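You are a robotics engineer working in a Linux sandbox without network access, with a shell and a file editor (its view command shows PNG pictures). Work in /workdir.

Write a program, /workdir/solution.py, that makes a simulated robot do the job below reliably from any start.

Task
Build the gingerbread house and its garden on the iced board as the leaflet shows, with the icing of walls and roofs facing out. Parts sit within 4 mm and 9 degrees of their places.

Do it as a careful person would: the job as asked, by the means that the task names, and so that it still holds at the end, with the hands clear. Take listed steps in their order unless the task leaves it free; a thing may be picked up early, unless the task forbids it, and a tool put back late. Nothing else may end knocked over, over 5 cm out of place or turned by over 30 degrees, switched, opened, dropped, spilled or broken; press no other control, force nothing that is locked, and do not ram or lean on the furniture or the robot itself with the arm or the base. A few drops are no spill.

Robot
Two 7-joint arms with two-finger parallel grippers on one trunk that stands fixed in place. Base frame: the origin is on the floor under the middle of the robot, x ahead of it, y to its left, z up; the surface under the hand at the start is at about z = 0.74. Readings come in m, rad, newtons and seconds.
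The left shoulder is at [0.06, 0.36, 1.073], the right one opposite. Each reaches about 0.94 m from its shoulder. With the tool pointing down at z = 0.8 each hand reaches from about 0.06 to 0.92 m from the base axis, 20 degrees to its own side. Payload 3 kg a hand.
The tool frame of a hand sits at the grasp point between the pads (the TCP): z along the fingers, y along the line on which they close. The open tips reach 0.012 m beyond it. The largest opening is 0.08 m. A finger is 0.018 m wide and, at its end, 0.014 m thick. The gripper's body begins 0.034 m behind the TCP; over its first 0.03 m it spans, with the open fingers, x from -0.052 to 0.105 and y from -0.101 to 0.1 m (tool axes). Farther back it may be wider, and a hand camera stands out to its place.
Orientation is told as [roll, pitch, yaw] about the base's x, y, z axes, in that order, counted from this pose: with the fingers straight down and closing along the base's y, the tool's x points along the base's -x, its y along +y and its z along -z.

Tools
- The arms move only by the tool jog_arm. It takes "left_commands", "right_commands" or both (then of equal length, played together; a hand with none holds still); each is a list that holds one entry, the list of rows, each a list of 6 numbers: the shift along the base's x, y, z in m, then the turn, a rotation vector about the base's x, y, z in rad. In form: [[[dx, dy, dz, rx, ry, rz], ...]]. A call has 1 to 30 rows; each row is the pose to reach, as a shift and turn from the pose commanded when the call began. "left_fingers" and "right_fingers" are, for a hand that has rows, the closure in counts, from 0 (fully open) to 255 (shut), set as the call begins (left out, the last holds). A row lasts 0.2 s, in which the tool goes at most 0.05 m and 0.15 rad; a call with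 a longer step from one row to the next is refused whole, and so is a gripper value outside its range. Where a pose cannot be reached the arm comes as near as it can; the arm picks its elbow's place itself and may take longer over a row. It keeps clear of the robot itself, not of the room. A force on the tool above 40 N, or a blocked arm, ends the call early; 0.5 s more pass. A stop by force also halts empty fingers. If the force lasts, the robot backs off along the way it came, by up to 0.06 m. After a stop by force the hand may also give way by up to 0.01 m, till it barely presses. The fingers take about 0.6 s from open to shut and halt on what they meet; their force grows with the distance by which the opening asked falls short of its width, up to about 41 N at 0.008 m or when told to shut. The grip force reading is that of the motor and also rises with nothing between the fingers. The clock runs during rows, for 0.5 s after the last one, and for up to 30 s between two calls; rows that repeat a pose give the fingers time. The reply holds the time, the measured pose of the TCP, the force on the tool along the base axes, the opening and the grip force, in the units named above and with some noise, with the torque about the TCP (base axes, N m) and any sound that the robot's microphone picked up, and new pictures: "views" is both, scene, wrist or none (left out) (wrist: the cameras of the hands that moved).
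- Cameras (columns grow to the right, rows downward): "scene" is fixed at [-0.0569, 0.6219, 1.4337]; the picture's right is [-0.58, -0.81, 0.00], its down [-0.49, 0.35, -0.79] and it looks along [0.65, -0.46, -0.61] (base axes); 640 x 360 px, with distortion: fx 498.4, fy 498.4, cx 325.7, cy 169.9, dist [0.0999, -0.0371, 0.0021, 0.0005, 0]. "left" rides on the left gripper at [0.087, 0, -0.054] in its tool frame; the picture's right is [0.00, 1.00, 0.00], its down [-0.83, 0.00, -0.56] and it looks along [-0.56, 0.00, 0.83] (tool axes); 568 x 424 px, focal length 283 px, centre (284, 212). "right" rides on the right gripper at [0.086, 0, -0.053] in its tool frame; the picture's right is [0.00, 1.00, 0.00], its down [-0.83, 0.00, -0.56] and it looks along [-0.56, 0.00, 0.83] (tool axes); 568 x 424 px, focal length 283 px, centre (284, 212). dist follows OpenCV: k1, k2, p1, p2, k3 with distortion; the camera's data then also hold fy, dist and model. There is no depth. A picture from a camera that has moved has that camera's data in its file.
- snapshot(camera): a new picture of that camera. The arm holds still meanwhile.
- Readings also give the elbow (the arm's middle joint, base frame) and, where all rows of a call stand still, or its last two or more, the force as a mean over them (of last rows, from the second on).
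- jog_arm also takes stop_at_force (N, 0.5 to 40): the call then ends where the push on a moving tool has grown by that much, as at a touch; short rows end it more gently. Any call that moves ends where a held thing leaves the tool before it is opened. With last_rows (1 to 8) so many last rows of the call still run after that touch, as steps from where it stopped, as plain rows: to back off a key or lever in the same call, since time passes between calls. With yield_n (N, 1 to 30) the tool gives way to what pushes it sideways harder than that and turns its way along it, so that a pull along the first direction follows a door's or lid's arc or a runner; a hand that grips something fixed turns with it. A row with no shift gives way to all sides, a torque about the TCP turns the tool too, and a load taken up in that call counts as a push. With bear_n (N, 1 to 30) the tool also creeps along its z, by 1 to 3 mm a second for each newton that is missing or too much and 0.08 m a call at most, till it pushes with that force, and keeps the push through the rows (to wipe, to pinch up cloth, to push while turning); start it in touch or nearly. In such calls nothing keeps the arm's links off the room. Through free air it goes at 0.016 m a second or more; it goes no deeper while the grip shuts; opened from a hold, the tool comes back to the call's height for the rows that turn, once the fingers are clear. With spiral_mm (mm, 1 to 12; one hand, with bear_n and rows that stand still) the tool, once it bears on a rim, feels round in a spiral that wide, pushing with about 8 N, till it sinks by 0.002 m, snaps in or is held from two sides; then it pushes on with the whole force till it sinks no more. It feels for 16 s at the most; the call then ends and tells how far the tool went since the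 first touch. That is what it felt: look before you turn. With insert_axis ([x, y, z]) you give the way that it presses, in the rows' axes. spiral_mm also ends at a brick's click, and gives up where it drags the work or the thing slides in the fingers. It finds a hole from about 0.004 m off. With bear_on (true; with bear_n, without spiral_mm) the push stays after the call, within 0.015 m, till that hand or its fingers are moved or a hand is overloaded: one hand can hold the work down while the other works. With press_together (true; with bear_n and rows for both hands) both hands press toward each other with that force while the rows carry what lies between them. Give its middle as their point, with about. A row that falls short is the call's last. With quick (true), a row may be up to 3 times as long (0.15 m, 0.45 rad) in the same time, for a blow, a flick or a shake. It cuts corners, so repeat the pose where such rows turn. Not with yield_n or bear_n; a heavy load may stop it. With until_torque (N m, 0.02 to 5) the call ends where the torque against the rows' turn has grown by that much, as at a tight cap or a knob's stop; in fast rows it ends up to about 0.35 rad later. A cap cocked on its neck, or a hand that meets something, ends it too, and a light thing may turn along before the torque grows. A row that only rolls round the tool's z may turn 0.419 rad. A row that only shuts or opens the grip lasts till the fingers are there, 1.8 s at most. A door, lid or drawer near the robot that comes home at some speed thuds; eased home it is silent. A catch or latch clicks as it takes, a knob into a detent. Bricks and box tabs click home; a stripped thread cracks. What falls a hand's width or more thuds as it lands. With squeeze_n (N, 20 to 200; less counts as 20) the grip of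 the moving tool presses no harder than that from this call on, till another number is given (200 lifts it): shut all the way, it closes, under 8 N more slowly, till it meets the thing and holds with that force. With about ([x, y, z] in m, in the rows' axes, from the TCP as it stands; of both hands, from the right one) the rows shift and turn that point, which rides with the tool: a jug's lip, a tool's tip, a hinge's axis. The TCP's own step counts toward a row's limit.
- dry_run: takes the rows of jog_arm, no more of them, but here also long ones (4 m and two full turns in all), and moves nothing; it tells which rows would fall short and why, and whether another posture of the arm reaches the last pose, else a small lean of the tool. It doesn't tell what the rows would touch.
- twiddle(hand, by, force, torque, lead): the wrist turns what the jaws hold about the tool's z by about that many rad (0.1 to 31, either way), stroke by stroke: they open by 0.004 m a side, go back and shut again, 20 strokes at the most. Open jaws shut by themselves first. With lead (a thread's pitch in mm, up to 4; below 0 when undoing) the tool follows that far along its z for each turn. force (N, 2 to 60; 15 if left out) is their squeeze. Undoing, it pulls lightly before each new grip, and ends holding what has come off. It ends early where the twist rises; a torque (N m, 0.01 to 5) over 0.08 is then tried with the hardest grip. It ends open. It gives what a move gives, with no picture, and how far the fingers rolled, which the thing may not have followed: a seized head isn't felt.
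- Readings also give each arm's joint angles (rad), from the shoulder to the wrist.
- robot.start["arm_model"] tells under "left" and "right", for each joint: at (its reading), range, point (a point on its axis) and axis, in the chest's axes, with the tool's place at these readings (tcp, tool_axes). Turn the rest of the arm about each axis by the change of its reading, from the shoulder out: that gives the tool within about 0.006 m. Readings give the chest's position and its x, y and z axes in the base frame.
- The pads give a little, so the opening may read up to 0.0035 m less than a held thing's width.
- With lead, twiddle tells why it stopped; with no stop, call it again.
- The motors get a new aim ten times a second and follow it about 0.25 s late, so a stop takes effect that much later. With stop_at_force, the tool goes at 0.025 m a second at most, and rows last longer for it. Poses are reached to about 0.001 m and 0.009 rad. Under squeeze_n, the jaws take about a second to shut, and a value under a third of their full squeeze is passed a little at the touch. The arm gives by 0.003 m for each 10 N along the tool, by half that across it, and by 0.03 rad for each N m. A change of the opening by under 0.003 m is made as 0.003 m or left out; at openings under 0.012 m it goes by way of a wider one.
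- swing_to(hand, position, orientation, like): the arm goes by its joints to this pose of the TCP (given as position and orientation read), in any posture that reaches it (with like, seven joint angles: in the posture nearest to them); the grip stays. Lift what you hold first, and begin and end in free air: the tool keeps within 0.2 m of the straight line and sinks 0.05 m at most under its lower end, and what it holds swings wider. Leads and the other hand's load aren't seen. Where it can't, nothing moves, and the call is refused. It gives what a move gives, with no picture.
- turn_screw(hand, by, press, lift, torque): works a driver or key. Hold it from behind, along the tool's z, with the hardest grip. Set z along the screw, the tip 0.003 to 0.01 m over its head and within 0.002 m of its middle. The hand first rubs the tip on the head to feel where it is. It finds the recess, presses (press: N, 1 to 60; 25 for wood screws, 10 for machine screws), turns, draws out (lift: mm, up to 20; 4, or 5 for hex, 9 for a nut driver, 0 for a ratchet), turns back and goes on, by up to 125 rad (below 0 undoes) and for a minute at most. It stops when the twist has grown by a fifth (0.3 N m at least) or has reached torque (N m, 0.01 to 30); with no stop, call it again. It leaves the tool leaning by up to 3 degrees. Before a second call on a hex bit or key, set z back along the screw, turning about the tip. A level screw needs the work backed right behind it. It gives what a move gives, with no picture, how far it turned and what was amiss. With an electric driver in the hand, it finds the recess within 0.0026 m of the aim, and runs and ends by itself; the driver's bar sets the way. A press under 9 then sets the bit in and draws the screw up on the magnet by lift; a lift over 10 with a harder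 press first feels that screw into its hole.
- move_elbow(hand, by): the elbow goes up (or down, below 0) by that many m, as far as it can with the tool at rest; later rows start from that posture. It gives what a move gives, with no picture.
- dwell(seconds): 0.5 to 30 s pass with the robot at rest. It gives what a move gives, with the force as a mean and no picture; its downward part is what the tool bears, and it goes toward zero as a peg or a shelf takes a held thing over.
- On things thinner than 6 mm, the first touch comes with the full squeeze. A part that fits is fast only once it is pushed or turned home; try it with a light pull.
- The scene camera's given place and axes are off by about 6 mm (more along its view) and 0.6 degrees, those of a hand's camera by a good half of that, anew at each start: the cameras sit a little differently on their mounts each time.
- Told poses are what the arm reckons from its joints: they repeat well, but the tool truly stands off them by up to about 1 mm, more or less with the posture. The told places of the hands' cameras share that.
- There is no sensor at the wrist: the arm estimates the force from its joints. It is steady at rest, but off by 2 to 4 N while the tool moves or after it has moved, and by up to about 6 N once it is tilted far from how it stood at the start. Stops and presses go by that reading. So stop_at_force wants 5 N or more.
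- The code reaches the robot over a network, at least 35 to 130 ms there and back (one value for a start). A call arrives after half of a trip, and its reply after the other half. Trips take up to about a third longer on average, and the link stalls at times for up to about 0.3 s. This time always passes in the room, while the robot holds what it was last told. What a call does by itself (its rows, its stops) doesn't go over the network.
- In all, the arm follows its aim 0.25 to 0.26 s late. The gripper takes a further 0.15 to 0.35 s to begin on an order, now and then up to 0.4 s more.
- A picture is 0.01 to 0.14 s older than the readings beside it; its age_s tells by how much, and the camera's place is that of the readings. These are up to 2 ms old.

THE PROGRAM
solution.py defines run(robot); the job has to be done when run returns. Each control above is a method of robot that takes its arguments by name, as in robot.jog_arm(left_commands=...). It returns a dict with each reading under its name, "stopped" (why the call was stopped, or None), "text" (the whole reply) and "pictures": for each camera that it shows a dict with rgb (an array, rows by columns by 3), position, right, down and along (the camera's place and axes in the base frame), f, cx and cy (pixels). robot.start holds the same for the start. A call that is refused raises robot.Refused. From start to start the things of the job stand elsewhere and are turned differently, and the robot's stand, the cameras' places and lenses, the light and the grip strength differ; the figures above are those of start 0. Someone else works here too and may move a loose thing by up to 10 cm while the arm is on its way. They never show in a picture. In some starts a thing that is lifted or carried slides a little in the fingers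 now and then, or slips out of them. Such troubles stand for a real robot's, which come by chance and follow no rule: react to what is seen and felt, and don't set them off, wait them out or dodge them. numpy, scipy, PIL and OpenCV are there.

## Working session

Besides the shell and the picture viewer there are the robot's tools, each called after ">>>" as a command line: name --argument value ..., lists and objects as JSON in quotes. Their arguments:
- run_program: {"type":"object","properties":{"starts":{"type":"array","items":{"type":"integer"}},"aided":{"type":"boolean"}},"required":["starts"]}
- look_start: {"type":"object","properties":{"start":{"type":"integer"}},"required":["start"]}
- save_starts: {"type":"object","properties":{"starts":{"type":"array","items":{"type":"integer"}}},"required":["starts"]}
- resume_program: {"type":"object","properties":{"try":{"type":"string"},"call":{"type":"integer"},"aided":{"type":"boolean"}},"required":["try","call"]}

Start 0 reads:
t: 0.0
left_position: [0.501, 0.1705, 1.0603]
left_orientation: [0.0, 0.0, 0.0]
left_ft_force: [0.0, 0.0, 0.0]
left_moment: [0.0, 0.0, 0.0]
left_opening: 0.08
left_grasp_force: 0.1
left_joint angles: [0.302, -0.188, 0.101, 2.313, 0.023, 1.018, 0.389]
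left_elbow: [0.0781, 0.346, 1.399]
right_position: [0.5284, -0.2754, 1.0388]
right_orientation: [0.0, 0.0, 0.0]
right_ft_force: [0.0, 0.0, 0.0]
right_moment: [0.0, 0.0, 0.0]
right_opening: 0.08
right_grasp_force: 0.2
right_joint angles: [0.101, -0.176, 0.077, 2.356, 0.016, 0.96, 0.168]
right_elbow: [0.0852, -0.3509, 1.3991]
chest position: [0.0003, -0.0001, 1.073]
chest axes: [[1.0, -0.0002, 0.0], [0.0002, 1.0, 0.0], [0.0, 0.0, 1.0]]
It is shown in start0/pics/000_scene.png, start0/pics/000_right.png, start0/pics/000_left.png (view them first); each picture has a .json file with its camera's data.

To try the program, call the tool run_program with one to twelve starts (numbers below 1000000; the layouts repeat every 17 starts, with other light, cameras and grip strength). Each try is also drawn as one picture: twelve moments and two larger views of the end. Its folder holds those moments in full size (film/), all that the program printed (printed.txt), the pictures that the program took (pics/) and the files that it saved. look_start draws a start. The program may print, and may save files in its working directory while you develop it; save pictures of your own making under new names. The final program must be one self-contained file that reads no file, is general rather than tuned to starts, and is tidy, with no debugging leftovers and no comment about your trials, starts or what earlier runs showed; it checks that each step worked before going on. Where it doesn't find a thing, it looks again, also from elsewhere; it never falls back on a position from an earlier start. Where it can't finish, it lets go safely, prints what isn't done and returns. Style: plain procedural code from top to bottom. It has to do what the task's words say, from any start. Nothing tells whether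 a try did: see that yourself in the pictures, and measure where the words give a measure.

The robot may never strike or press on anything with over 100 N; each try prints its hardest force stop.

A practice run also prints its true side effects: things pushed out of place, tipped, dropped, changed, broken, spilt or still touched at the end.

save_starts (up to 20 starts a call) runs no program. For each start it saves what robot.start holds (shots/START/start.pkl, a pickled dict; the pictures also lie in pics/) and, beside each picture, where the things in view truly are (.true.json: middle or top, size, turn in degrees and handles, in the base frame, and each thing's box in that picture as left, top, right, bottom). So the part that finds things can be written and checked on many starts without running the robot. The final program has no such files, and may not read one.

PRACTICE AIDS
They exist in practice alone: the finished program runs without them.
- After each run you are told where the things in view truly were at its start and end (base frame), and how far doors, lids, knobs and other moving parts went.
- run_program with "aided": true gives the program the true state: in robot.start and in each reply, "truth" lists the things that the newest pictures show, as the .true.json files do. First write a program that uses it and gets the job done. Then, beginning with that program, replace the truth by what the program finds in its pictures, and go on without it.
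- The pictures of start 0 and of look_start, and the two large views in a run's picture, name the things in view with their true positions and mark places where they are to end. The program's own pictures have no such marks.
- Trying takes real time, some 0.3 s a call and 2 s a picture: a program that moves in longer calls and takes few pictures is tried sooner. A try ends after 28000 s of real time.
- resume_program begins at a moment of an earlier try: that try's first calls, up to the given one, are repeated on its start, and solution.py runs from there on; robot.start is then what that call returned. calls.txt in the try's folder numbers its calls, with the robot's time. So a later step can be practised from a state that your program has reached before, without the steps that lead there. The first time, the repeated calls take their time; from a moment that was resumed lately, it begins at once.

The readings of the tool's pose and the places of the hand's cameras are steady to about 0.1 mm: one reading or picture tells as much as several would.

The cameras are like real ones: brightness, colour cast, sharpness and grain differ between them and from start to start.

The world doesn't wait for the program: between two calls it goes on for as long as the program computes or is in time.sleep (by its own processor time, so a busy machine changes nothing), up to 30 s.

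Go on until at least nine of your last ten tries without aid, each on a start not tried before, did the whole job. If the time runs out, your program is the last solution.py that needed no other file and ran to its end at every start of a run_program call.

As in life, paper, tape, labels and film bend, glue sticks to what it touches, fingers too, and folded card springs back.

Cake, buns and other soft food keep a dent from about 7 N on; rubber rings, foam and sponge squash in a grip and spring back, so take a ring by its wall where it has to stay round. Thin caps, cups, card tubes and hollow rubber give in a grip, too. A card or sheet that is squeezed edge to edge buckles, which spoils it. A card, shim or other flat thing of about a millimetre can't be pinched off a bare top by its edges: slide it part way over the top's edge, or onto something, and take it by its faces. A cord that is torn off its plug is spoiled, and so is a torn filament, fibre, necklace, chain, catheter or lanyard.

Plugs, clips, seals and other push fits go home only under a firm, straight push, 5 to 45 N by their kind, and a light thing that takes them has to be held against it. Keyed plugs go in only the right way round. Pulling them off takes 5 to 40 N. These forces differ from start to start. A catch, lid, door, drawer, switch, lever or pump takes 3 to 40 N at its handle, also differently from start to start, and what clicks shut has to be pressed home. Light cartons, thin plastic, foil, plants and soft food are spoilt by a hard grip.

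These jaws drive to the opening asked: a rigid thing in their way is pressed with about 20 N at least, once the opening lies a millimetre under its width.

```bash
cd /workdir; ls -laR . | head -50; cat start0/pics/*.json; nproc; python3 -c "import cv2, scipy, numpy; print(cv2.__version__, scipy.__version__, numpy.__version__)"
```

```text
.:
total 16
drwxr-xr-x  4 agent agent 4096 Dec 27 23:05 .
drwxr-xr-x 22 root  root  4096 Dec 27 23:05 ..
drwxr-xr-x  2 agent agent 4096 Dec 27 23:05 pics
drwxr-xr-x  3 agent agent 4096 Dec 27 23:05 start0

./pics:
total 8
drwxr-xr-x 2 agent agent 4096 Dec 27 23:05 .
drwxr-xr-x 4 agent agent 4096 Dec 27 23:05 ..

./start0:
total 12
drwxr-xr-x 3 agent agent 4096 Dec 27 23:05 .
drwxr-xr-x 4 agent agent 4096 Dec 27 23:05 ..
drwxr-xr-x 2 agent agent 4096 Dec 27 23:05 pics

./start0/pics:
total 1020
drwxr-xr-x 2 agent agent   4096 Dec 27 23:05 .
drwxr-xr-x 3 agent agent   4096 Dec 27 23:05 ..
-rw-r--r-- 1 agent agent    197 Jan  1  1970 000_left.json
-rw-r--r-- 1 agent agent 364482 Jan  1  1970 000_left.png
-rw-r--r-- 1 agent agent    198 Jan  1  1970 000_right.json
-rw-r--r-- 1 agent agent 348109 Jan  1  1970 000_right.png
-rw-r--r-- 1 agent agent    276 Jan  1  1970 000_scene.json
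-rw-r--r-- 1 agent agent 309278 Jan  1  1970 000_scene.png
{"position": [0.4137, 0.1697, 1.1134], "right": [-0.0003, 1.0, -0.0006], "down": [0.8276, 0.0005, 0.5614], "along": [0.5614, -0.0004, -0.8276], "f": 282.7, "cx": 284.0, "cy": 212.0, "age_s": 0.107}{"position": [0.4418, -0.2751, 1.0917], "right": [-0.0003, 1.0, -0.0008], "down": [0.8277, 0.0007, 0.5611], "along": [0.5611, -0.0005, -0.8277], "f": 282.7, "cx": 284.0, "cy": 212.0, "age_s": 0.122}{"position": [-0.0569, 0.6219, 1.4337], "right": [-0.5829, -0.8125, 0.0], "down": [-0.494, 0.3544, -0.794], "along": [0.6452, -0.4628, -0.6079], "f": 498.4, "cx": 325.7, "cy": 169.9, "fy": 498.4, "dist": [0.0999, -0.0371, 0.0021, 0.0005, 0], "model": "radial", "age_s": 0.106}2
4.12.0 1.16.1 2.3.5
```

View /workdir/start0/pics/000_scene.png

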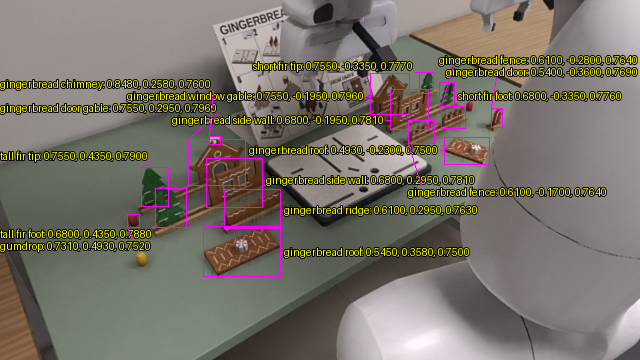

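View /workdir/start0/pics/000_left.png

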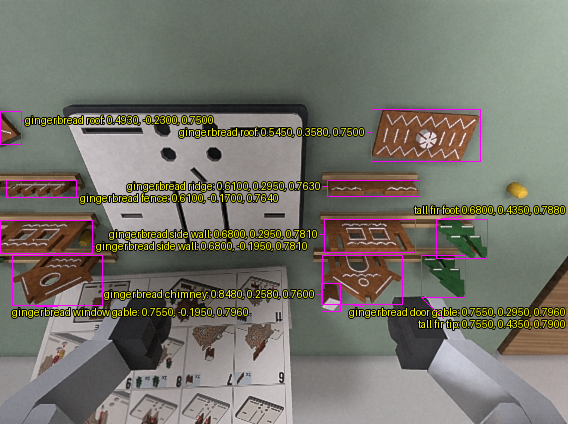

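View /workdir/start0/pics/000_right.png

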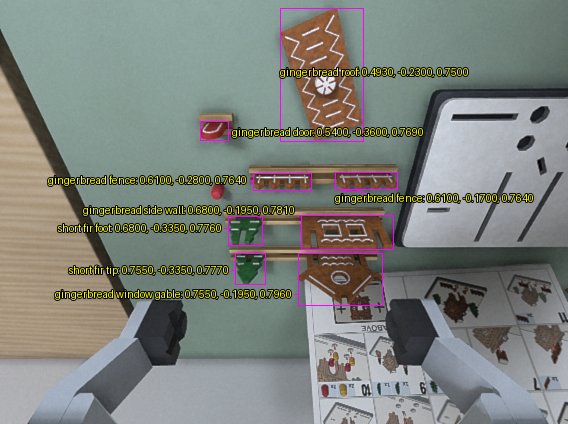

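>>> save_starts --starts '[0,1,2,3,4,5,6,7,8,9,10,11,12,13,14,15,16]'

```text
shots/0: start.pkl, pics/000_scene.true.json, pics/000_right.true.json, pics/000_left.true.json
shots/1: start.pkl, pics/000_scene.true.json, pics/000_right.true.json, pics/000_left.true.json
shots/2: start.pkl, pics/000_scene.true.json, pics/000_right.true.json, pics/000_left.true.json
shots/3: start.pkl, pics/000_scene.true.json, pics/000_right.true.json, pics/000_left.true.json
shots/4: start.pkl, pics/000_scene.true.json, pics/000_right.true.json, pics/000_left.true.json
shots/5: start.pkl, pics/000_scene.true.json, pics/000_right.true.json, pics/000_left.true.json
shots/6: start.pkl, pics/000_scene.true.json, pics/000_right.true.json, pics/000_left.true.json
shots/7: start.pkl, pics/000_scene.true.json, pics/000_right.true.json, pics/000_left.true.json
shots/8: start.pkl, pics/000_scene.true.json, pics/000_right.true.json, pics/000_left.true.json
shots/9: start.pkl, pics/000_scene.true.json, pics/000_right.true.json, pics/000_left.true.json
shots/10: start.pkl, pics/000_scene.true.json, pics/000_right.true.json, pics/000_left.true.json
shots/11: start.pkl, pics/000_scene.true.json, pics/000_right.true.json, pics/000_left.true.json
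shots/12: start.pkl, pics/000_scene.true.json, pics/000_right.true.json, pics/000_left.true.json
shots/13: start.pkl, pics/000_scene.true.json, pics/000_right.true.json, pics/000_left.true.json
shots/14: start.pkl, pics/000_scene.true.json, pics/000_right.true.json, pics/000_left.true.json
shots/15: start.pkl, pics/000_scene.true.json, pics/000_right.true.json, pics/000_left.true.json
shots/16: start.pkl, pics/000_scene.true.json, pics/000_right.true.json, pics/000_left.true.json
```

>>> look_start --start 1

```text
t: 0.0
left_position: [0.6438, 0.1271, 1.0478]
left_orientation: [0.0, 0.0, 0.0]
left_ft_force: [0.0, 0.0, 0.0]
left_moment: [0.0, 0.0, 0.0]
left_opening: 0.08
left_grasp_force: 0.0
left_joint angles: [0.309, 0.262, 0.079, 1.784, -0.023, 1.096, 0.394]
left_elbow: [0.212, 0.305, 1.3569]
right_position: [0.505, -0.3429, 1.0057]
right_orientation: [0.0, 0.0, 0.0]
right_ft_force: [0.0, 0.0, 0.0]
right_moment: [0.0, 0.0, 0.0]
right_opening: 0.08
right_grasp_force: 0.0
right_joint angles: [0.026, -0.22, 0.012, 2.498, 0.003, 0.864, 0.037]
right_elbow: [0.072, -0.3589, 1.399]
chest position: [-0.0003, 0.0, 1.0729]
chest axes: [[1.0, 0.0, 0.0], [0.0, 1.0, 0.0], [0.0, 0.0, 1.0]]
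pictures: runs/002_start1/pics/000_scene.png, runs/002_start1/pics/000_right.png, runs/002_start1/pics/000_left.png
```

```bash
cd /workdir; ls -R shots/0 runs; cat shots/0/pics/000_scene.true.json; echo; cat shots/0/pics/000_left.true.json; echo;  cat shots/0/pics/000_right.true.json; python3 -c "
import pickle
s=pickle.load(open('shots/0/start.pkl','rb'))
for k,v in s.items():
    if k!='pictures': print(k,v)
print({k:list(v.keys()) for k,v in s['pictures'].items()})
"
```

```text
runs:
002_start1

runs/002_start1:
pics

runs/002_start1/pics:
000_left.json
000_left.png
000_right.json
000_right.png
000_scene.json
000_scene.png

shots/0:
pics
start.pkl

shots/0/pics:
000_left.json
000_left.png
000_left.true.json
000_right.json
000_right.png
000_right.true.json
000_scene.json
000_scene.png
000_scene.true.json
{"time_s": 0.0, "things": [{"name": "gingerbread side wall", "centre": [0.68, 0.295, 0.781], "size": [0.116, 0.007, 0.074], "yaw": -90.0, "tilt": 0, "foot_top_z": [0.744, 0.818], "box": [206, 158, 262, 207]}, {"name": "gingerbread side wall", "centre": [0.68, -0.195, 0.781], "size": [0.116, 0.007, 0.074], "yaw": -90.0, "tilt": 0, "foot_top_z": [0.744, 0.818], "box": [390, 89, 428, 129]}, {"name": "gingerbread door gable", "centre": [0.755, 0.295, 0.796], "size": [0.127, 0.007, 0.103], "yaw": -90.0, "tilt": 0, "foot_top_z": [0.744, 0.847], "box": [188, 139, 245, 185]}, {"name": "gingerbread window gable", "centre": [0.755, -0.195, 0.796], "size": [0.127, 0.007, 0.103], "yaw": -90.0, "tilt": 0, "foot_top_z": [0.744, 0.847], "box": [370, 73, 409, 114]}, {"name": "gingerbread roof", "centre": [0.545, 0.358, 0.75], "size": [0.062, 0.125, 0.02], "yaw": -3.0, "tilt": 0, "foot_top_z": [0.74, 0.76], "box": [203, 226, 280, 276]}, {"name": "gingerbread roof", "centre": [0.493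, -0.23, 0.75], "size": [0.062, 0.125, 0.02], "yaw": -70.0, "tilt": 0, "foot_top_z": [0.74, 0.76], "box": [444, 137, 489, 164]}, {"name": "gingerbread ridge", "centre": [0.61, 0.295, 0.763], "size": [0.12, 0.007, 0.038], "yaw": -90.0, "tilt": 0, "foot_top_z": [0.744, 0.782], "box": [224, 189, 280, 228]}, {"name": "gingerbread chimney", "centre": [0.848, 0.258, 0.76], "size": [0.028, 0.024, 0.04], "yaw": -26.0, "tilt": 0, "foot_top_z": [0.74, 0.78], "box": [209, 136, 220, 144]}, {"name": "gingerbread door", "centre": [0.54, -0.36, 0.769], "size": [0.025, 0.007, 0.05], "yaw": -90.0, "tilt": 0, "foot_top_z": [0.744, 0.793], "box": [491, 108, 502, 127]}, {"name": "tall fir foot", "centre": [0.68, 0.435, 0.788], "size": [0.058, 0.007, 0.087], "yaw": -90.0, "tilt": 0, "foot_top_z": [0.744, 0.831], "box": [155, 188, 186, 227]}, {"name": "tall fir tip", "centre": [0.755, 0.435, 0.79], "size": [0.058, 0.007, 0.092], "yaw": -90.0, "tilt": 0, "foot_top_z": [0.744, 0.836], "box": [141, 167, 168, 206]}, {"name": "short fir foot", "centre": [0.68, -0.335, 0.776], "size": [0.05, 0.007, 0.065], "yaw": -90.0, "tilt": 0, "foot_top_z": [0.744, 0.809], "box": [439, 82, 454, 106]}, {"name": "short fir tip", "centre": [0.755, -0.335, 0.777], "size": [0.05, 0.007, 0.066], "yaw": -90.0, "tilt": 0, "foot_top_z": [0.744, 0.81], "box": [419, 72, 433, 93]}, {"name": "gingerbread fence", "centre": [0.61, -0.17, 0.764], "size": [0.074, 0.007, 0.04], "yaw": -90.0, "tilt": 0, "foot_top_z": [0.744, 0.784], "box": [408, 120, 434, 143]}, {"name": "gingerbread fence", "centre": [0.61, -0.28, 0.764], "size": [0.074, 0.007, 0.04], "yaw": -90.0, "tilt": 0, "foot_top_z": [0.744, 0.784], "box": [441, 106, 465, 128]}, {"name": "gumdrop", "centre": [0.731, 0.493, 0.752], "size": [0.018, 0.018, 0.025], "yaw": 5.0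, "tilt": 0, "foot_top_z": [0.74, 0.765], "box": [127, 214, 139, 227]}]}
{"time_s": 0.0, "things": [{"name": "gingerbread side wall", "centre": [0.68, 0.295, 0.781], "size": [0.116, 0.007, 0.074], "yaw": -90.0, "tilt": 0, "foot_top_z": [0.744, 0.818], "box": [324, 219, 415, 252]}, {"name": "gingerbread side wall", "centre": [0.68, -0.195, 0.781], "size": [0.116, 0.007, 0.074], "yaw": -90.0, "tilt": 0, "foot_top_z": [0.744, 0.818], "box": [0, 220, 92, 253]}, {"name": "gingerbread door gable", "centre": [0.755, 0.295, 0.796], "size": [0.127, 0.007, 0.103], "yaw": -90.0, "tilt": 0, "foot_top_z": [0.744, 0.847], "box": [322, 255, 402, 304]}, {"name": "gingerbread window gable", "centre": [0.755, -0.195, 0.796], "size": [0.127, 0.007, 0.103], "yaw": -90.0, "tilt": 0, "foot_top_z": [0.744, 0.847], "box": [12, 255, 102, 305]}, {"name": "gingerbread roof", "centre": [0.545, 0.358, 0.75], "size": [0.062, 0.125, 0.02], "yaw": -3.0, "tilt": 0, "foot_top_z": [0.74, 0.76], "box": [371, 109, 480, 161]}, {"name": "gingerbread roof", "centre": [0.493, -0.23, 0.75], "size": [0.062, 0.125, 0.02], "yaw": -70.0, "tilt": 0, "foot_top_z": [0.74, 0.76], "box": [0, 111, 21, 144]}, {"name": "gingerbread ridge", "centre": [0.61, 0.295, 0.763], "size": [0.12, 0.007, 0.038], "yaw": -90.0, "tilt": 0, "foot_top_z": [0.744, 0.782], "box": [327, 180, 419, 196]}, {"name": "gingerbread chimney", "centre": [0.848, 0.258, 0.76], "size": [0.028, 0.024, 0.04], "yaw": -26.0, "tilt": 0, "foot_top_z": [0.74, 0.78], "box": [321, 283, 340, 311]}, {"name": "gingerbread door", "centre": [0.54, -0.36, 0.769], "size": [0.025, 0.007, 0.05], "yaw": -90.0, "tilt": 0, "foot_top_z": [0.744, 0.793]}, {"name": "tall fir foot", "centre": [0.68, 0.435, 0.788], "size": [0.058, 0.007, 0.087], "yaw": -90.0, "tilt": 0, "foot_top_z":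 [0.744, 0.831], "box": [436, 219, 487, 258]}, {"name": "tall fir tip", "centre": [0.755, 0.435, 0.79], "size": [0.058, 0.007, 0.092], "yaw": -90.0, "tilt": 0, "foot_top_z": [0.744, 0.836], "box": [421, 255, 465, 297]}, {"name": "short fir foot", "centre": [0.68, -0.335, 0.776], "size": [0.05, 0.007, 0.065], "yaw": -90.0, "tilt": 0, "foot_top_z": [0.744, 0.809]}, {"name": "short fir tip", "centre": [0.755, -0.335, 0.777], "size": [0.05, 0.007, 0.066], "yaw": -90.0, "tilt": 0, "foot_top_z": [0.744, 0.81]}, {"name": "gingerbread fence", "centre": [0.61, -0.17, 0.764], "size": [0.074, 0.007, 0.04], "yaw": -90.0, "tilt": 0, "foot_top_z": [0.744, 0.784], "box": [6, 180, 76, 197]}, {"name": "gingerbread fence", "centre": [0.61, -0.28, 0.764], "size": [0.074, 0.007, 0.04], "yaw": -90.0, "tilt": 0, "foot_top_z": [0.744, 0.784]}, {"name": "gumdrop", "centre": [0.731, 0.493, 0.752], "size": [0.018, 0.018, 0.025], "yaw": 5.0, "tilt": 0, "foot_top_z": [0.74, 0.765]}]}
{"time_s": 0.0, "things": [{"name": "gingerbread side wall", "centre": [0.68, 0.295, 0.781], "size": [0.116, 0.007, 0.074], "yaw": -90.0, "tilt": 0, "foot_top_z": [0.744, 0.818]}, {"name": "gingerbread side wall", "centre": [0.68, -0.195, 0.781], "size": [0.116, 0.007, 0.074], "yaw": -90.0, "tilt": 0, "foot_top_z": [0.744, 0.818], "box": [301, 215, 393, 249]}, {"name": "gingerbread door gable", "centre": [0.755, 0.295, 0.796], "size": [0.127, 0.007, 0.103], "yaw": -90.0, "tilt": 0, "foot_top_z": [0.744, 0.847]}, {"name": "gingerbread window gable", "centre": [0.755, -0.195, 0.796], "size": [0.127, 0.007, 0.103], "yaw": -90.0, "tilt": 0, "foot_top_z": [0.744, 0.847], "box": [298, 253, 382, 305]}, {"name": "gingerbread roof", "centre": [0.545, 0.358, 0.75], "size": [0.062, 0.125, 0.02], "yaw": -3.0, "tilt": 0, "foot_top_z":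 [0.74, 0.76]}, {"name": "gingerbread roof", "centre": [0.493, -0.23, 0.75], "size": [0.062, 0.125, 0.02], "yaw": -70.0, "tilt": 0, "foot_top_z": [0.74, 0.76], "box": [280, 8, 363, 141]}, {"name": "gingerbread ridge", "centre": [0.61, 0.295, 0.763], "size": [0.12, 0.007, 0.038], "yaw": -90.0, "tilt": 0, "foot_top_z": [0.744, 0.782]}, {"name": "gingerbread chimney", "centre": [0.848, 0.258, 0.76], "size": [0.028, 0.024, 0.04], "yaw": -26.0, "tilt": 0, "foot_top_z": [0.74, 0.78]}, {"name": "gingerbread door", "centre": [0.54, -0.36, 0.769], "size": [0.025, 0.007, 0.05], "yaw": -90.0, "tilt": 0, "foot_top_z": [0.744, 0.793], "box": [200, 121, 228, 140]}, {"name": "tall fir foot", "centre": [0.68, 0.435, 0.788], "size": [0.058, 0.007, 0.087], "yaw": -90.0, "tilt": 0, "foot_top_z": [0.744, 0.831]}, {"name": "tall fir tip", "centre": [0.755, 0.435, 0.79], "size": [0.058, 0.007, 0.092], "yaw": -90.0, "tilt": 0, "foot_top_z": [0.744, 0.836]}, {"name": "short fir foot", "centre": [0.68, -0.335, 0.776], "size": [0.05, 0.007, 0.065], "yaw": -90.0, "tilt": 0, "foot_top_z": [0.744, 0.809], "box": [228, 216, 262, 245]}, {"name": "short fir tip", "centre": [0.755, -0.335, 0.777], "size": [0.05, 0.007, 0.066], "yaw": -90.0, "tilt": 0, "foot_top_z": [0.744, 0.81], "box": [235, 253, 265, 284]}, {"name": "gingerbread fence", "centre": [0.61, -0.17, 0.764], "size": [0.074, 0.007, 0.04], "yaw": -90.0, "tilt": 0, "foot_top_z": [0.744, 0.784], "box": [335, 172, 397, 189]}, {"name": "gingerbread fence", "centre": [0.61, -0.28, 0.764], "size": [0.074, 0.007, 0.04], "yaw": -90.0, "tilt": 0, "foot_top_z": [0.744, 0.784], "box": [253, 173, 311, 190]}, {"name": "gumdrop", "centre": [0.731, 0.493, 0.752], "size": [0.018, 0.018, 0.025], "yaw": 5.0, "tilt": 0, "foot_top_z": [0.74, 0.765]}]}stopped None
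text t: 0.0
left_position: [0.501, 0.1705, 1.0603]
left_orientation: [0.0, 0.0, 0.0]
left_ft_force: [0.0, 0.0, 0.0]
left_moment: [0.0, 0.0, 0.0]
left_opening: 0.08
left_grasp_force: 0.1
left_joint angles: [0.302, -0.188, 0.101, 2.313, 0.023, 1.018, 0.389]
left_elbow: [0.0781, 0.346, 1.399]
right_position: [0.5284, -0.2754, 1.0388]
right_orientation: [0.0, 0.0, 0.0]
right_ft_force: [0.0, 0.0, 0.0]
right_moment: [0.0, 0.0, 0.0]
right_opening: 0.08
right_grasp_force: 0.2
right_joint angles: [0.101, -0.176, 0.077, 2.356, 0.016, 0.96, 0.168]
right_elbow: [0.0852, -0.3509, 1.3991]
chest position: [0.0003, -0.0001, 1.073]
chest axes: [[1.0, -0.0002, 0.0], [0.0002, 1.0, 0.0], [0.0, 0.0, 1.0]]
t 0.0
left_position [0.501, 0.1705, 1.0603]
left_orientation [0.0, 0.0, 0.0]
left_ft_force [0.0, 0.0, 0.0]
left_moment [0.0, 0.0, 0.0]
left_opening 0.08
left_grasp_force 0.1
left_joint angles [0.302, -0.188, 0.101, 2.313, 0.023, 1.018, 0.389]
left_elbow [0.0781, 0.346, 1.399]
right_position [0.5284, -0.2754, 1.0388]
right_orientation [0.0, 0.0, 0.0]
right_ft_force [0.0, 0.0, 0.0]
right_moment [0.0, 0.0, 0.0]
right_opening 0.08
right_grasp_force 0.2
right_joint angles [0.101, -0.176, 0.077, 2.356, 0.016, 0.96, 0.168]
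right_elbow [0.0852, -0.3509, 1.3991]
chest position [0.0003, -0.0001, 1.073]
chest axes [[1.0, -0.0002, 0.0], [0.0002, 1.0, 0.0], [0.0, 0.0, 1.0]]
arm_model {'left': {'at': [0.30177, -0.18902, 0.10053, 2.31239, 0.02251, 1.01753, 0.38886], 'range': [[-2.86234, 2.86234], [-1.72788, 1.72788], [-2.86234, 2.86234], [0.10472, 3.03687], [-2.86234, 2.86234], [-0.57596, 3.12414], [-3.64774, 2.07694]], 'point': [[0.06, 0.36, 0.0], [0.06, 0.36, 0.0], [0.0033, 0.3777, 0.3104], [0.0778, 0.3458, 0.3258], [0.4195, 0.2038, 0.1942], [0.4195, 0.2038, 0.1942], [0.501, 0.1704, 0.0872]], 'axis': [[0.0, 0.0, -1.0], [0.2972, 0.9548, 0.0], [0.1795, -0.0559, -0.9822], [0.3898, 0.9207, 0.0189], [-0.7873, 0.3226, 0.5255], [0.379, 0.9254, -0.0002], [0.0001, 0.0002, 1.0]], 'slides': [False, False, False, False, False, False, False], 'tcp': [0.5009, 0.1704, -0.0128], 'tool_axes': [[-1.0, -0.0002, 0.0001], [-0.0002, 1.0, -0.0002], [-0.0001, -0.0002, -1.0]]}, 'right': {'at': [0.10071, -0.17558, 0.07662, 2.35654, 0.01606, 0.96063, 0.16703], 'range': [[-2.86234, 2.86234], [-1.72788, 1.72788], [-2.86234, 2.86234], [0.10472, 3.03687], [-2.86234, 2.86234], [-0.57596, 3.12414], [-3.64774, 2.07694]], 'point': [[0.06, -0.36, 0.0], [0.06, -0.36, 0.0], [0.0051, -0.3656, 0.3111], [0.085, -0.3511, 0.3255], [0.4417, -0.2897, 0.1729], [0.4417, -0.2897, 0.1729], [0.5284, -0.2751, 0.0659]], 'axis': [[0.0, 0.0, 1.0], [-0.1006, 0.9949, 0.0], [-0.1738, -0.0176, 0.9846], [-0.1753, 0.9844, -0.0134], [0.8079, 0.1361, -0.5734], [-0.1663, 0.9861, -0.0002], [-0.0003, -0.0003, -1.0]], 'slides': [False, False, False, False, False, False, False], 'tcp': [0.5284, -0.2751, -0.0341], 'tool_axes': [[-1.0, -0.0001, 0.0003], [-0.0001, 1.0, -0.0003], [-0.0003, -0.0003, -1.0]]}}
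{'scene': ['position', 'right', 'down', 'along', 'f', 'cx', 'cy', 'fy', 'dist', 'model', 'age_s', 'rgb'], 'right': ['position', 'right', 'down', 'along', 'f', 'cx', 'cy', 'age_s', 'rgb'], 'left': ['position', 'right', 'down', 'along', 'f', 'cx', 'cy', 'age_s', 'rgb']}
```

View /workdir/runs/002_start1/pics/000_scene.png

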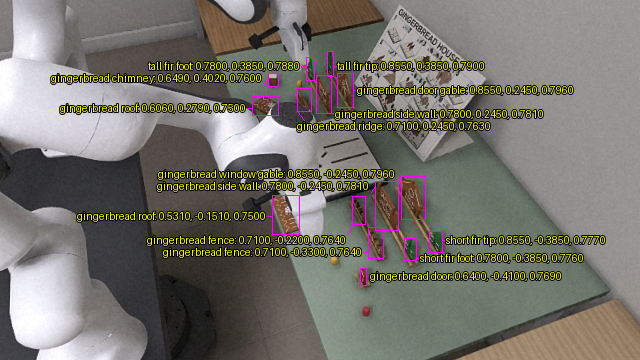

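```bash
cd /workdir; cat > tt.py <<'E'
import json,pickle,sys
for s in range(17):
    th={}
    for c in ['scene','left','right']:
        for t in json.load(open(f'shots/{s}/pics/000_{c}.true.json'))['things']:
            th[(t['name'],tuple(t['centre']))]=t
    st=pickle.load(open(f'shots/{s}/start.pkl','rb'))
    print('---',s,st['left_position'],st['right_position'],st['pictures']['scene']['position'],st['pictures']['left']['f'],st['pictures']['right']['f'],st['pictures']['left']['rgb'].shape)
    for k,t in th.items():
        print('   ',t['name'].replace('gingerbread ',''),t['centre'],t['size'],t['yaw'],t['tilt'], [kk for kk in t if kk not in('name','centre','size','yaw','tilt','foot_top_z','box')])
E
python3 tt.py | head -110; python3 tt.py | grep -e '---' -e 'door gable' -e 'roof' -e chimney -e gumdrop
python3 -c "
import cv2,pickle,numpy as np
for part in range(2):
    ims=[pickle.load(open(f'shots/{s}/start.pkl','rb'))['pictures']['scene']['rgb'] for s in range(17)][part*9:part*9+9]
    while len(ims)<9: ims.append(ims[0]*0)
    cv2.imwrite(f'pics/sheet{part}.png',np.vstack([np.hstack(ims[i*3:i*3+3]) for i in range(3)])[:,:,::-1])
"
```

```text
--- 0 [0.501, 0.1705, 1.0603] [0.5284, -0.2754, 1.0388] [-0.0569  0.6219  1.4337] 282.7 282.7 (424, 568, 3)
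    side wall [0.68, 0.295, 0.781] [0.116, 0.007, 0.074] -90.0 0 []
    side wall [0.68, -0.195, 0.781] [0.116, 0.007, 0.074] -90.0 0 []
    door gable [0.755, 0.295, 0.796] [0.127, 0.007, 0.103] -90.0 0 []
    window gable [0.755, -0.195, 0.796] [0.127, 0.007, 0.103] -90.0 0 []
    roof [0.545, 0.358, 0.75] [0.062, 0.125, 0.02] -3.0 0 []
    roof [0.493, -0.23, 0.75] [0.062, 0.125, 0.02] -70.0 0 []
    ridge [0.61, 0.295, 0.763] [0.12, 0.007, 0.038] -90.0 0 []
    chimney [0.848, 0.258, 0.76] [0.028, 0.024, 0.04] -26.0 0 []
    door [0.54, -0.36, 0.769] [0.025, 0.007, 0.05] -90.0 0 []
    tall fir foot [0.68, 0.435, 0.788] [0.058, 0.007, 0.087] -90.0 0 []
    tall fir tip [0.755, 0.435, 0.79] [0.058, 0.007, 0.092] -90.0 0 []
    short fir foot [0.68, -0.335, 0.776] [0.05, 0.007, 0.065] -90.0 0 []
    short fir tip [0.755, -0.335, 0.777] [0.05, 0.007, 0.066] -90.0 0 []
    fence [0.61, -0.17, 0.764] [0.074, 0.007, 0.04] -90.0 0 []
    fence [0.61, -0.28, 0.764] [0.074, 0.007, 0.04] -90.0 0 []
    gumdrop [0.731, 0.493, 0.752] [0.018, 0.018, 0.025] 5.0 0 []
--- 1 [0.6438, 0.1271, 1.0478] [0.505, -0.3429, 1.0057] [ 0.3491 -0.9158  1.8308] 282.7 282.7 (424, 568, 3)
    side wall [0.78, 0.245, 0.781] [0.116, 0.007, 0.074] -90.0 0 []
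    side wall [0.78, -0.245, 0.781] [0.116, 0.007, 0.074] -90.0 0 []
    door gable [0.855, 0.245, 0.796] [0.127, 0.007, 0.103] -90.0 0 []
    window gable [0.855, -0.245, 0.796] [0.127, 0.007, 0.103] -90.0 0 []
    roof [0.606, 0.279, 0.75] [0.062, 0.125, 0.02] 33.0 0 []
    roof [0.531, -0.151, 0.75] [0.062, 0.125, 0.02] 1.0 0 []
    ridge [0.71, 0.245, 0.763] [0.12, 0.007, 0.038] -90.0 0 []
    chimney [0.649, 0.402, 0.76] [0.028, 0.024, 0.04] -22.0 0 []
    door [0.64, -0.41, 0.769] [0.025, 0.007, 0.05] -90.0 0 []
    tall fir foot [0.78, 0.385, 0.788] [0.058, 0.007, 0.087] -90.0 0 []
    tall fir tip [0.855, 0.385, 0.79] [0.058, 0.007, 0.092] -90.0 0 []
    short fir foot [0.78, -0.385, 0.776] [0.05, 0.007, 0.065] -90.0 0 []
    short fir tip [0.855, -0.385, 0.777] [0.05, 0.007, 0.066] -90.0 0 []
    fence [0.71, -0.22, 0.764] [0.074, 0.007, 0.04] -90.0 0 []
    fence [0.71, -0.33, 0.764] [0.074, 0.007, 0.04] -90.0 0 []
    gumdrop [0.667, 0.182, 0.752] [0.018, 0.018, 0.025] 169.0 0 []
--- 2 [0.6377, 0.265, 1.0227] [0.6065, -0.2876, 1.0128] [0.0445 0.7464 1.4087] 282.7 282.7 (424, 568, 3)
    side wall [0.68, 0.345, 0.781] [0.116, 0.007, 0.074] -90.0 0 []
    side wall [0.68, -0.145, 0.781] [0.116, 0.007, 0.074] -90.0 0 []
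    door gable [0.755, 0.345, 0.796] [0.127, 0.007, 0.103] -90.0 0 []
    window gable [0.755, -0.145, 0.796] [0.127, 0.007, 0.103] -90.0 0 []
    roof [0.514, 0.424, 0.75] [0.062, 0.125, 0.02] -45.0 0 []
    roof [0.49, -0.202, 0.75] [0.062, 0.125, 0.02] -125.0 0 []
    ridge [0.61, 0.345, 0.763] [0.12, 0.007, 0.038] -90.0 0 []
    chimney [0.901, 0.401, 0.76] [0.028, 0.024, 0.04] -15.0 0 []
    door [0.54, -0.31, 0.769] [0.025, 0.007, 0.05] -90.0 0 []
    tall fir foot [0.68, 0.485, 0.788] [0.058, 0.007, 0.087] -90.0 0 []
    tall fir tip [0.755, 0.485, 0.79] [0.058, 0.007, 0.092] -90.0 0 []
    short fir foot [0.68, -0.285, 0.776] [0.05, 0.007, 0.065] -90.0 0 []
    short fir tip [0.755, -0.285, 0.777] [0.05, 0.007, 0.066] -90.0 0 []
    fence [0.61, -0.12, 0.764] [0.074, 0.007, 0.04] -90.0 0 []
    fence [0.61, -0.23, 0.764] [0.074, 0.007, 0.04] -90.0 0 []
    gumdrop [0.532, 0.554, 0.752] [0.018, 0.018, 0.025] -95.0 0 []
--- 3 [0.6514, 0.149, 1.0465] [0.5374, -0.3219, 1.0001] [0.4456 0.0875 1.9295] 282.7 282.7 (424, 568, 3)
    side wall [0.78, 0.245, 0.781] [0.116, 0.007, 0.074] -90.0 0 []
    side wall [0.78, -0.245, 0.781] [0.116, 0.007, 0.074] -90.0 0 []
    door gable [0.855, 0.245, 0.796] [0.127, 0.007, 0.103] -90.0 0 []
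    window gable [0.855, -0.245, 0.796] [0.127, 0.007, 0.103] -90.0 0 []
    roof [0.579, 0.333, 0.75] [0.062, 0.125, 0.02] 1.0 0 []
    roof [0.649, -0.55, 0.75] [0.062, 0.125, 0.02] 121.0 0 []
    ridge [0.71, 0.245, 0.763] [0.12, 0.007, 0.038] -90.0 0 []
    chimney [0.917, 0.288, 0.76] [0.028, 0.024, 0.04] 94.0 0 []
    door [0.64, -0.41, 0.769] [0.025, 0.007, 0.05] -90.0 0 []
    tall fir foot [0.78, 0.385, 0.788] [0.058, 0.007, 0.087] -90.0 0 []
    tall fir tip [0.855, 0.385, 0.79] [0.058, 0.007, 0.092] -90.0 0 []
    short fir foot [0.78, -0.385, 0.776] [0.05, 0.007, 0.065] -90.0 0 []
    short fir tip [0.855, -0.385, 0.777] [0.05, 0.007, 0.066] -90.0 0 []
    fence [0.71, -0.22, 0.764] [0.074, 0.007, 0.04] -90.0 0 []
    fence [0.71, -0.33, 0.764] [0.074, 0.007, 0.04] -90.0 0 []
    gumdrop [0.687, 0.438, 0.752] [0.018, 0.018, 0.025] 65.0 0 []
--- 4 [0.5963, 0.3171, 1.0096] [0.5359, -0.2204, 1.0231] [ 0.2471 -1.0978  1.1802] 282.7 282.7 (424, 568, 3)
    side wall [0.73, 0.345, 0.781] [0.116, 0.007, 0.074] -90.0 0 []
    side wall [0.73, -0.145, 0.781] [0.116, 0.007, 0.074] -90.0 0 []
    door gable [0.805, 0.345, 0.796] [0.127, 0.007, 0.103] -90.0 0 []
    window gable [0.805, -0.145, 0.796] [0.127, 0.007, 0.103] -90.0 0 []
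    roof [0.557, 0.586, 0.75] [0.062, 0.125, 0.02] 120.0 0 []
    roof [0.545, -0.143, 0.75] [0.062, 0.125, 0.02] 120.0 0 []
    ridge [0.66, 0.345, 0.763] [0.12, 0.007, 0.038] -90.0 0 []
    chimney [0.595, 0.355, 0.76] [0.028, 0.024, 0.04] 165.0 0 []
    door [0.59, -0.31, 0.769] [0.025, 0.007, 0.05] -90.0 0 []
    tall fir foot [0.73, 0.485, 0.788] [0.058, 0.007, 0.087] -90.0 0 []
    tall fir tip [0.805, 0.485, 0.79] [0.058, 0.007, 0.092] -90.0 0 []
    short fir foot [0.73, -0.285, 0.776] [0.05, 0.007, 0.065] -90.0 0 []
    short fir tip [0.805, -0.285, 0.777] [0.05, 0.007, 0.066] -90.0 0 []
    fence [0.66, -0.12, 0.764] [0.074, 0.007, 0.04] -90.0 0 []
    fence [0.66, -0.23, 0.764] [0.074, 0.007, 0.04] -90.0 0 []
    gumdrop [0.535, 0.284, 0.752] [0.018, 0.018, 0.025] -78.0 0 []
--- 5 [0.5486, 0.1401, 1.0136] [0.5814, -0.3606, 1.0638] [ 0.0213 -0.5954  1.3635] 282.7 282.7 (424, 568, 3)
    side wall [0.68, 0.245, 0.781] [0.116, 0.007, 0.074] -90.0 0 []
    side wall [0.68, -0.245, 0.781] [0.116, 0.007, 0.074] -90.0 0 []
    door gable [0.755, 0.245, 0.796] [0.127, 0.007, 0.103] -90.0 0 []
    window gable [0.755, -0.245, 0.796] [0.127, 0.007, 0.103] -90.0 0 []
    roof [0.492, 0.261, 0.75] [0.062, 0.125, 0.02] -33.0 0 []
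    roof [0.481, -0.249, 0.75] [0.062, 0.125, 0.02] 166.0 0 []
    ridge [0.61, 0.245, 0.763] [0.12, 0.007, 0.038] -90.0 0 []
    chimney [0.835, 0.345, 0.76] [0.028, 0.024, 0.04] 43.0 0 []
    door [0.54, -0.41, 0.769] [0.025, 0.007, 0.05] -90.0 0 []
    tall fir foot [0.68, 0.385, 0.788] [0.058, 0.007, 0.087] -90.0 0 []
    tall fir tip [0.755, 0.385, 0.79] [0.058, 0.007, 0.092] -90.0 0 []
    short fir foot [0.68, -0.385, 0.776] [0.05, 0.007, 0.065] -90.0 0 []
    short fir tip [0.755, -0.385, 0.777] [0.05, 0.007, 0.066] -90.0 0 []
    fence [0.61, -0.22, 0.764] [0.074, 0.007, 0.04] -90.0 0 []
    fence [0.61, -0.33, 0.764] [0.074, 0.007, 0.04] -90.0 0 []
    gumdrop [0.439, 0.41, 0.752] [0.018, 0.018, 0.025] -3.0 0 []
--- 6 [0.6255, 0.2862, 1.0442] [0.4852, -0.1714, 1.0026] [ 0.1209 -0.7897  1.8319] 282.7 282.7 (424, 568, 3)
    side wall [0.73, 0.395, 0.781] [0.116, 0.007, 0.074] -90.0 0 []
    side wall [0.73, -0.095, 0.781] [0.116, 0.007, 0.074] -90.0 0 []
    door gable [0.805, 0.395, 0.796] [0.127, 0.007, 0.103] -90.0 0 []
    window gable [0.805, -0.095, 0.796] [0.127, 0.007, 0.103] -90.0 0 []
    roof [0.531, 0.428, 0.75] [0.062, 0.125, 0.02] -172.0 0 []
    roof [0.53, -0.09, 0.75] [0.062, 0.125, 0.02] 34.0 0 []
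    ridge [0.66, 0.395, 0.763] [0.12, 0.007, 0.038] -90.0 0 []
--- 0 [0.501, 0.1705, 1.0603] [0.5284, -0.2754, 1.0388] [-0.0569  0.6219  1.4337] 282.7 282.7 (424, 568, 3)
    door gable [0.755, 0.295, 0.796] [0.127, 0.007, 0.103] -90.0 0 []
    roof [0.545, 0.358, 0.75] [0.062, 0.125, 0.02] -3.0 0 []
    roof [0.493, -0.23, 0.75] [0.062, 0.125, 0.02] -70.0 0 []
    chimney [0.848, 0.258, 0.76] [0.028, 0.024, 0.04] -26.0 0 []
    gumdrop [0.731, 0.493, 0.752] [0.018, 0.018, 0.025] 5.0 0 []
--- 1 [0.6438, 0.1271, 1.0478] [0.505, -0.3429, 1.0057] [ 0.3491 -0.9158  1.8308] 282.7 282.7 (424, 568, 3)
    door gable [0.855, 0.245, 0.796] [0.127, 0.007, 0.103] -90.0 0 []
    roof [0.606, 0.279, 0.75] [0.062, 0.125, 0.02] 33.0 0 []
    roof [0.531, -0.151, 0.75] [0.062, 0.125, 0.02] 1.0 0 []
    chimney [0.649, 0.402, 0.76] [0.028, 0.024, 0.04] -22.0 0 []
    gumdrop [0.667, 0.182, 0.752] [0.018, 0.018, 0.025] 169.0 0 []
--- 2 [0.6377, 0.265, 1.0227] [0.6065, -0.2876, 1.0128] [0.0445 0.7464 1.4087] 282.7 282.7 (424, 568, 3)
    door gable [0.755, 0.345, 0.796] [0.127, 0.007, 0.103] -90.0 0 []
    roof [0.514, 0.424, 0.75] [0.062, 0.125, 0.02] -45.0 0 []
    roof [0.49, -0.202, 0.75] [0.062, 0.125, 0.02] -125.0 0 []
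    chimney [0.901, 0.401, 0.76] [0.028, 0.024, 0.04] -15.0 0 []
    gumdrop [0.532, 0.554, 0.752] [0.018, 0.018, 0.025] -95.0 0 []
--- 3 [0.6514, 0.149, 1.0465] [0.5374, -0.3219, 1.0001] [0.4456 0.0875 1.9295] 282.7 282.7 (424, 568, 3)
    door gable [0.855, 0.245, 0.796] [0.127, 0.007, 0.103] -90.0 0 []
    roof [0.579, 0.333, 0.75] [0.062, 0.125, 0.02] 1.0 0 []
    roof [0.649, -0.55, 0.75] [0.062, 0.125, 0.02] 121.0 0 []
    chimney [0.917, 0.288, 0.76] [0.028, 0.024, 0.04] 94.0 0 []
    gumdrop [0.687, 0.438, 0.752] [0.018, 0.018, 0.025] 65.0 0 []
--- 4 [0.5963, 0.3171, 1.0096] [0.5359, -0.2204, 1.0231] [ 0.2471 -1.0978  1.1802] 282.7 282.7 (424, 568, 3)
    door gable [0.805, 0.345, 0.796] [0.127, 0.007, 0.103] -90.0 0 []
    roof [0.557, 0.586, 0.75] [0.062, 0.125, 0.02] 120.0 0 []
    roof [0.545, -0.143, 0.75] [0.062, 0.125, 0.02] 120.0 0 []
    chimney [0.595, 0.355, 0.76] [0.028, 0.024, 0.04] 165.0 0 []
    gumdrop [0.535, 0.284, 0.752] [0.018, 0.018, 0.025] -78.0 0 []
--- 5 [0.5486, 0.1401, 1.0136] [0.5814, -0.3606, 1.0638] [ 0.0213 -0.5954  1.3635] 282.7 282.7 (424, 568, 3)
    door gable [0.755, 0.245, 0.796] [0.127, 0.007, 0.103] -90.0 0 []
    roof [0.492, 0.261, 0.75] [0.062, 0.125, 0.02] -33.0 0 []
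    roof [0.481, -0.249, 0.75] [0.062, 0.125, 0.02] 166.0 0 []
    chimney [0.835, 0.345, 0.76] [0.028, 0.024, 0.04] 43.0 0 []
    gumdrop [0.439, 0.41, 0.752] [0.018, 0.018, 0.025] -3.0 0 []
--- 6 [0.6255, 0.2862, 1.0442] [0.4852, -0.1714, 1.0026] [ 0.1209 -0.7897  1.8319] 282.7 282.7 (424, 568, 3)
    door gable [0.805, 0.395, 0.796] [0.127, 0.007, 0.103] -90.0 0 []
    roof [0.531, 0.428, 0.75] [0.062, 0.125, 0.02] -172.0 0 []
    roof [0.53, -0.09, 0.75] [0.062, 0.125, 0.02] 34.0 0 []
    chimney [0.535, 0.534, 0.76] [0.028, 0.024, 0.04] -123.0 0 []
    gumdrop [0.732, -0.304, 0.752] [0.018, 0.018, 0.025] 175.0 0 []
--- 7 [0.5127, 0.2544, 0.9885] [0.5754, -0.2535, 1.0477] [ 0.5095 -0.8181  1.0805] 282.7 282.7 (424, 568, 3)
    door gable [0.855, 0.345, 0.796] [0.127, 0.007, 0.103] -90.0 0 []
    roof [0.617, 0.506, 0.75] [0.062, 0.125, 0.02] 159.0 0 []
    roof [0.597, -0.177, 0.75] [0.062, 0.125, 0.02] 124.0 0 []
    chimney [0.67, 0.283, 0.76] [0.028, 0.024, 0.04] 76.0 0 []
    gumdrop [0.595, 0.311, 0.752] [0.018, 0.018, 0.025] 82.0 0 []
--- 8 [0.6659, 0.1147, 1.048] [0.4785, -0.3065, 1.0408] [0.0559 1.0635 1.6339] 282.7 282.7 (424, 568, 3)
    door gable [0.755, 0.295, 0.796] [0.127, 0.007, 0.103] -90.0 0 []
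    roof [0.506, 0.313, 0.75] [0.062, 0.125, 0.02] 98.0 0 []
    roof [0.517, -0.238, 0.75] [0.062, 0.125, 0.02] 16.0 0 []
    chimney [0.578, 0.496, 0.76] [0.028, 0.024, 0.04] 37.0 0 []
    gumdrop [0.62, 0.439, 0.752] [0.018, 0.018, 0.025] 90.0 0 []
--- 9 [0.5006, 0.2523, 1.0119] [0.653, -0.163, 1.0217] [0.329  0.9918 1.4481] 282.7 282.7 (424, 568, 3)
    door gable [0.855, 0.445, 0.796] [0.127, 0.007, 0.103] -90.0 0 []
    roof [0.616, 0.45, 0.75] [0.062, 0.125, 0.02] 138.0 0 []
    roof [0.605, -0.059, 0.75] [0.062, 0.125, 0.02] -53.0 0 []
    chimney [0.612, 0.594, 0.76] [0.028, 0.024, 0.04] 60.0 0 []
    gumdrop [0.632, 0.671, 0.752] [0.018, 0.018, 0.025] -58.0 0 []
--- 10 [0.4803, 0.0632, 1.0318] [0.4853, -0.3364, 1.0212] [0.0454 0.6546 1.4848] 282.7 282.7 (424, 568, 3)
    door gable [0.705, 0.245, 0.796] [0.127, 0.007, 0.103] -90.0 0 []
    roof [0.401, 0.235, 0.75] [0.062, 0.125, 0.02] -6.0 0 []
    roof [0.445, -0.286, 0.75] [0.062, 0.125, 0.02] -1.0 0 []
    chimney [0.493, 0.386, 0.76] [0.028, 0.024, 0.04] 21.0 0 []
    gumdrop [0.416, 0.35, 0.752] [0.018, 0.018, 0.025] -137.0 0 []
--- 11 [0.5902, 0.1925, 1.0069] [0.6364, -0.2755, 1.0128] [0.2027 0.6623 1.9372] 282.7 282.7 (424, 568, 3)
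    door gable [0.855, 0.295, 0.796] [0.127, 0.007, 0.103] -90.0 0 []
    roof [0.61, 0.293, 0.75] [0.062, 0.125, 0.02] -162.0 0 []
    roof [0.58, -0.191, 0.75] [0.062, 0.125, 0.02] -16.0 0 []
    chimney [0.533, 0.193, 0.76] [0.028, 0.024, 0.04] 167.0 0 []
    gumdrop [0.731, 0.413, 0.752] [0.018, 0.018, 0.025] 145.0 0 []
--- 12 [0.615, 0.245, 1.0889] [0.5645, -0.2607, 1.0643] [ 0.2256 -0.7627  1.1708] 282.7 282.7 (424, 568, 3)
    door gable [0.805, 0.345, 0.796] [0.127, 0.007, 0.103] -90.0 0 []
    roof [0.587, 0.6, 0.75] [0.062, 0.125, 0.02] -69.0 0 []
    roof [0.553, -0.175, 0.75] [0.062, 0.125, 0.02] -105.0 0 []
    chimney [0.524, 0.172, 0.76] [0.028, 0.024, 0.04] 89.0 0 []
    gumdrop [0.47, 0.162, 0.752] [0.018, 0.018, 0.025] 97.0 0 []
--- 13 [0.496, 0.272, 1.0588] [0.5589, -0.2258, 1.0307] [0.2591 1.0089 1.1284] 282.7 282.7 (424, 568, 3)
    door gable [0.805, 0.345, 0.796] [0.127, 0.007, 0.103] -90.0 0 []
    roof [0.523, 0.354, 0.75] [0.062, 0.125, 0.02] 118.0 0 []
    roof [0.538, -0.205, 0.75] [0.062, 0.125, 0.02] -17.0 0 []
    chimney [0.762, 0.554, 0.76] [0.028, 0.024, 0.04] -25.0 0 []
    gumdrop [0.59, 0.586, 0.752] [0.018, 0.018, 0.025] -98.0 0 []
--- 14 [0.483, 0.262, 1.0637] [0.5423, -0.2383, 1.0233] [0.1769 0.9129 1.489 ] 282.7 282.7 (424, 568, 3)
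    door gable [0.705, 0.395, 0.796] [0.127, 0.007, 0.103] -90.0 0 []
    roof [0.507, 0.59, 0.75] [0.062, 0.125, 0.02] -40.0 0 []
    roof [0.484, -0.091, 0.75] [0.062, 0.125, 0.02] 14.0 0 []
    chimney [0.781, 0.375, 0.76] [0.028, 0.024, 0.04] -131.0 0 []
    gumdrop [0.459, 0.478, 0.752] [0.018, 0.018, 0.025] 9.0 0 []
--- 15 [0.5797, 0.2704, 1.0707] [0.5157, -0.28, 0.9891] [0.1583 0.6931 1.4665] 282.7 282.7 (424, 568, 3)
    door gable [0.855, 0.345, 0.796] [0.127, 0.007, 0.103] -90.0 0 []
    roof [0.607, 0.377, 0.75] [0.062, 0.125, 0.02] -121.0 0 []
    roof [0.609, -0.163, 0.75] [0.062, 0.125, 0.02] 16.0 0 []
    chimney [0.885, 0.222, 0.76] [0.028, 0.024, 0.04] 87.0 0 []
    gumdrop [0.74, 0.402, 0.752] [0.018, 0.018, 0.025] -60.0 0 []
--- 16 [0.6333, 0.2741, 1.0095] [0.5067, -0.2837, 1.0035] [ 0.0497 -0.7179  1.1297] 282.7 282.7 (424, 568, 3)
    door gable [0.755, 0.345, 0.796] [0.127, 0.007, 0.103] -90.0 0 []
    roof [0.508, 0.464, 0.75] [0.062, 0.125, 0.02] 158.0 0 []
    roof [0.488, -0.137, 0.75] [0.062, 0.125, 0.02] 101.0 0 []
    chimney [0.83, 0.33, 0.76] [0.028, 0.024, 0.04] -74.0 0 []
    gumdrop [0.434, 0.256, 0.752] [0.018, 0.018, 0.025] 23.0 0 []Traceback (most recent call last):
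  File "/workdir/tt.py", line 10, in <module>
    print('   ',t['name'].replace('gingerbread ',''),t['centre'],t['size'],t['yaw'],t['tilt'], [kk for kk in t if kk not in('name','centre','size','yaw','tilt','foot_top_z','box')])
    ~~~~~^^^^^^^^^^^^^^^^^^^^^^^^^^^^^^^^^^^^^^^^^^^^^^^^^^^^^^^^^^^^^^^^^^^^^^^^^^^^^^^^^^^^^^^^^^^^^^^^^^^^^^^^^^^^^^^^^^^^^^^^^^^^^^^^^^^^^^^^^^^^^^^^^^^^^^^^^^^^^^^^^^^^^^^^^^^^
BrokenPipeError: [Errno 32] Broken pipe
```

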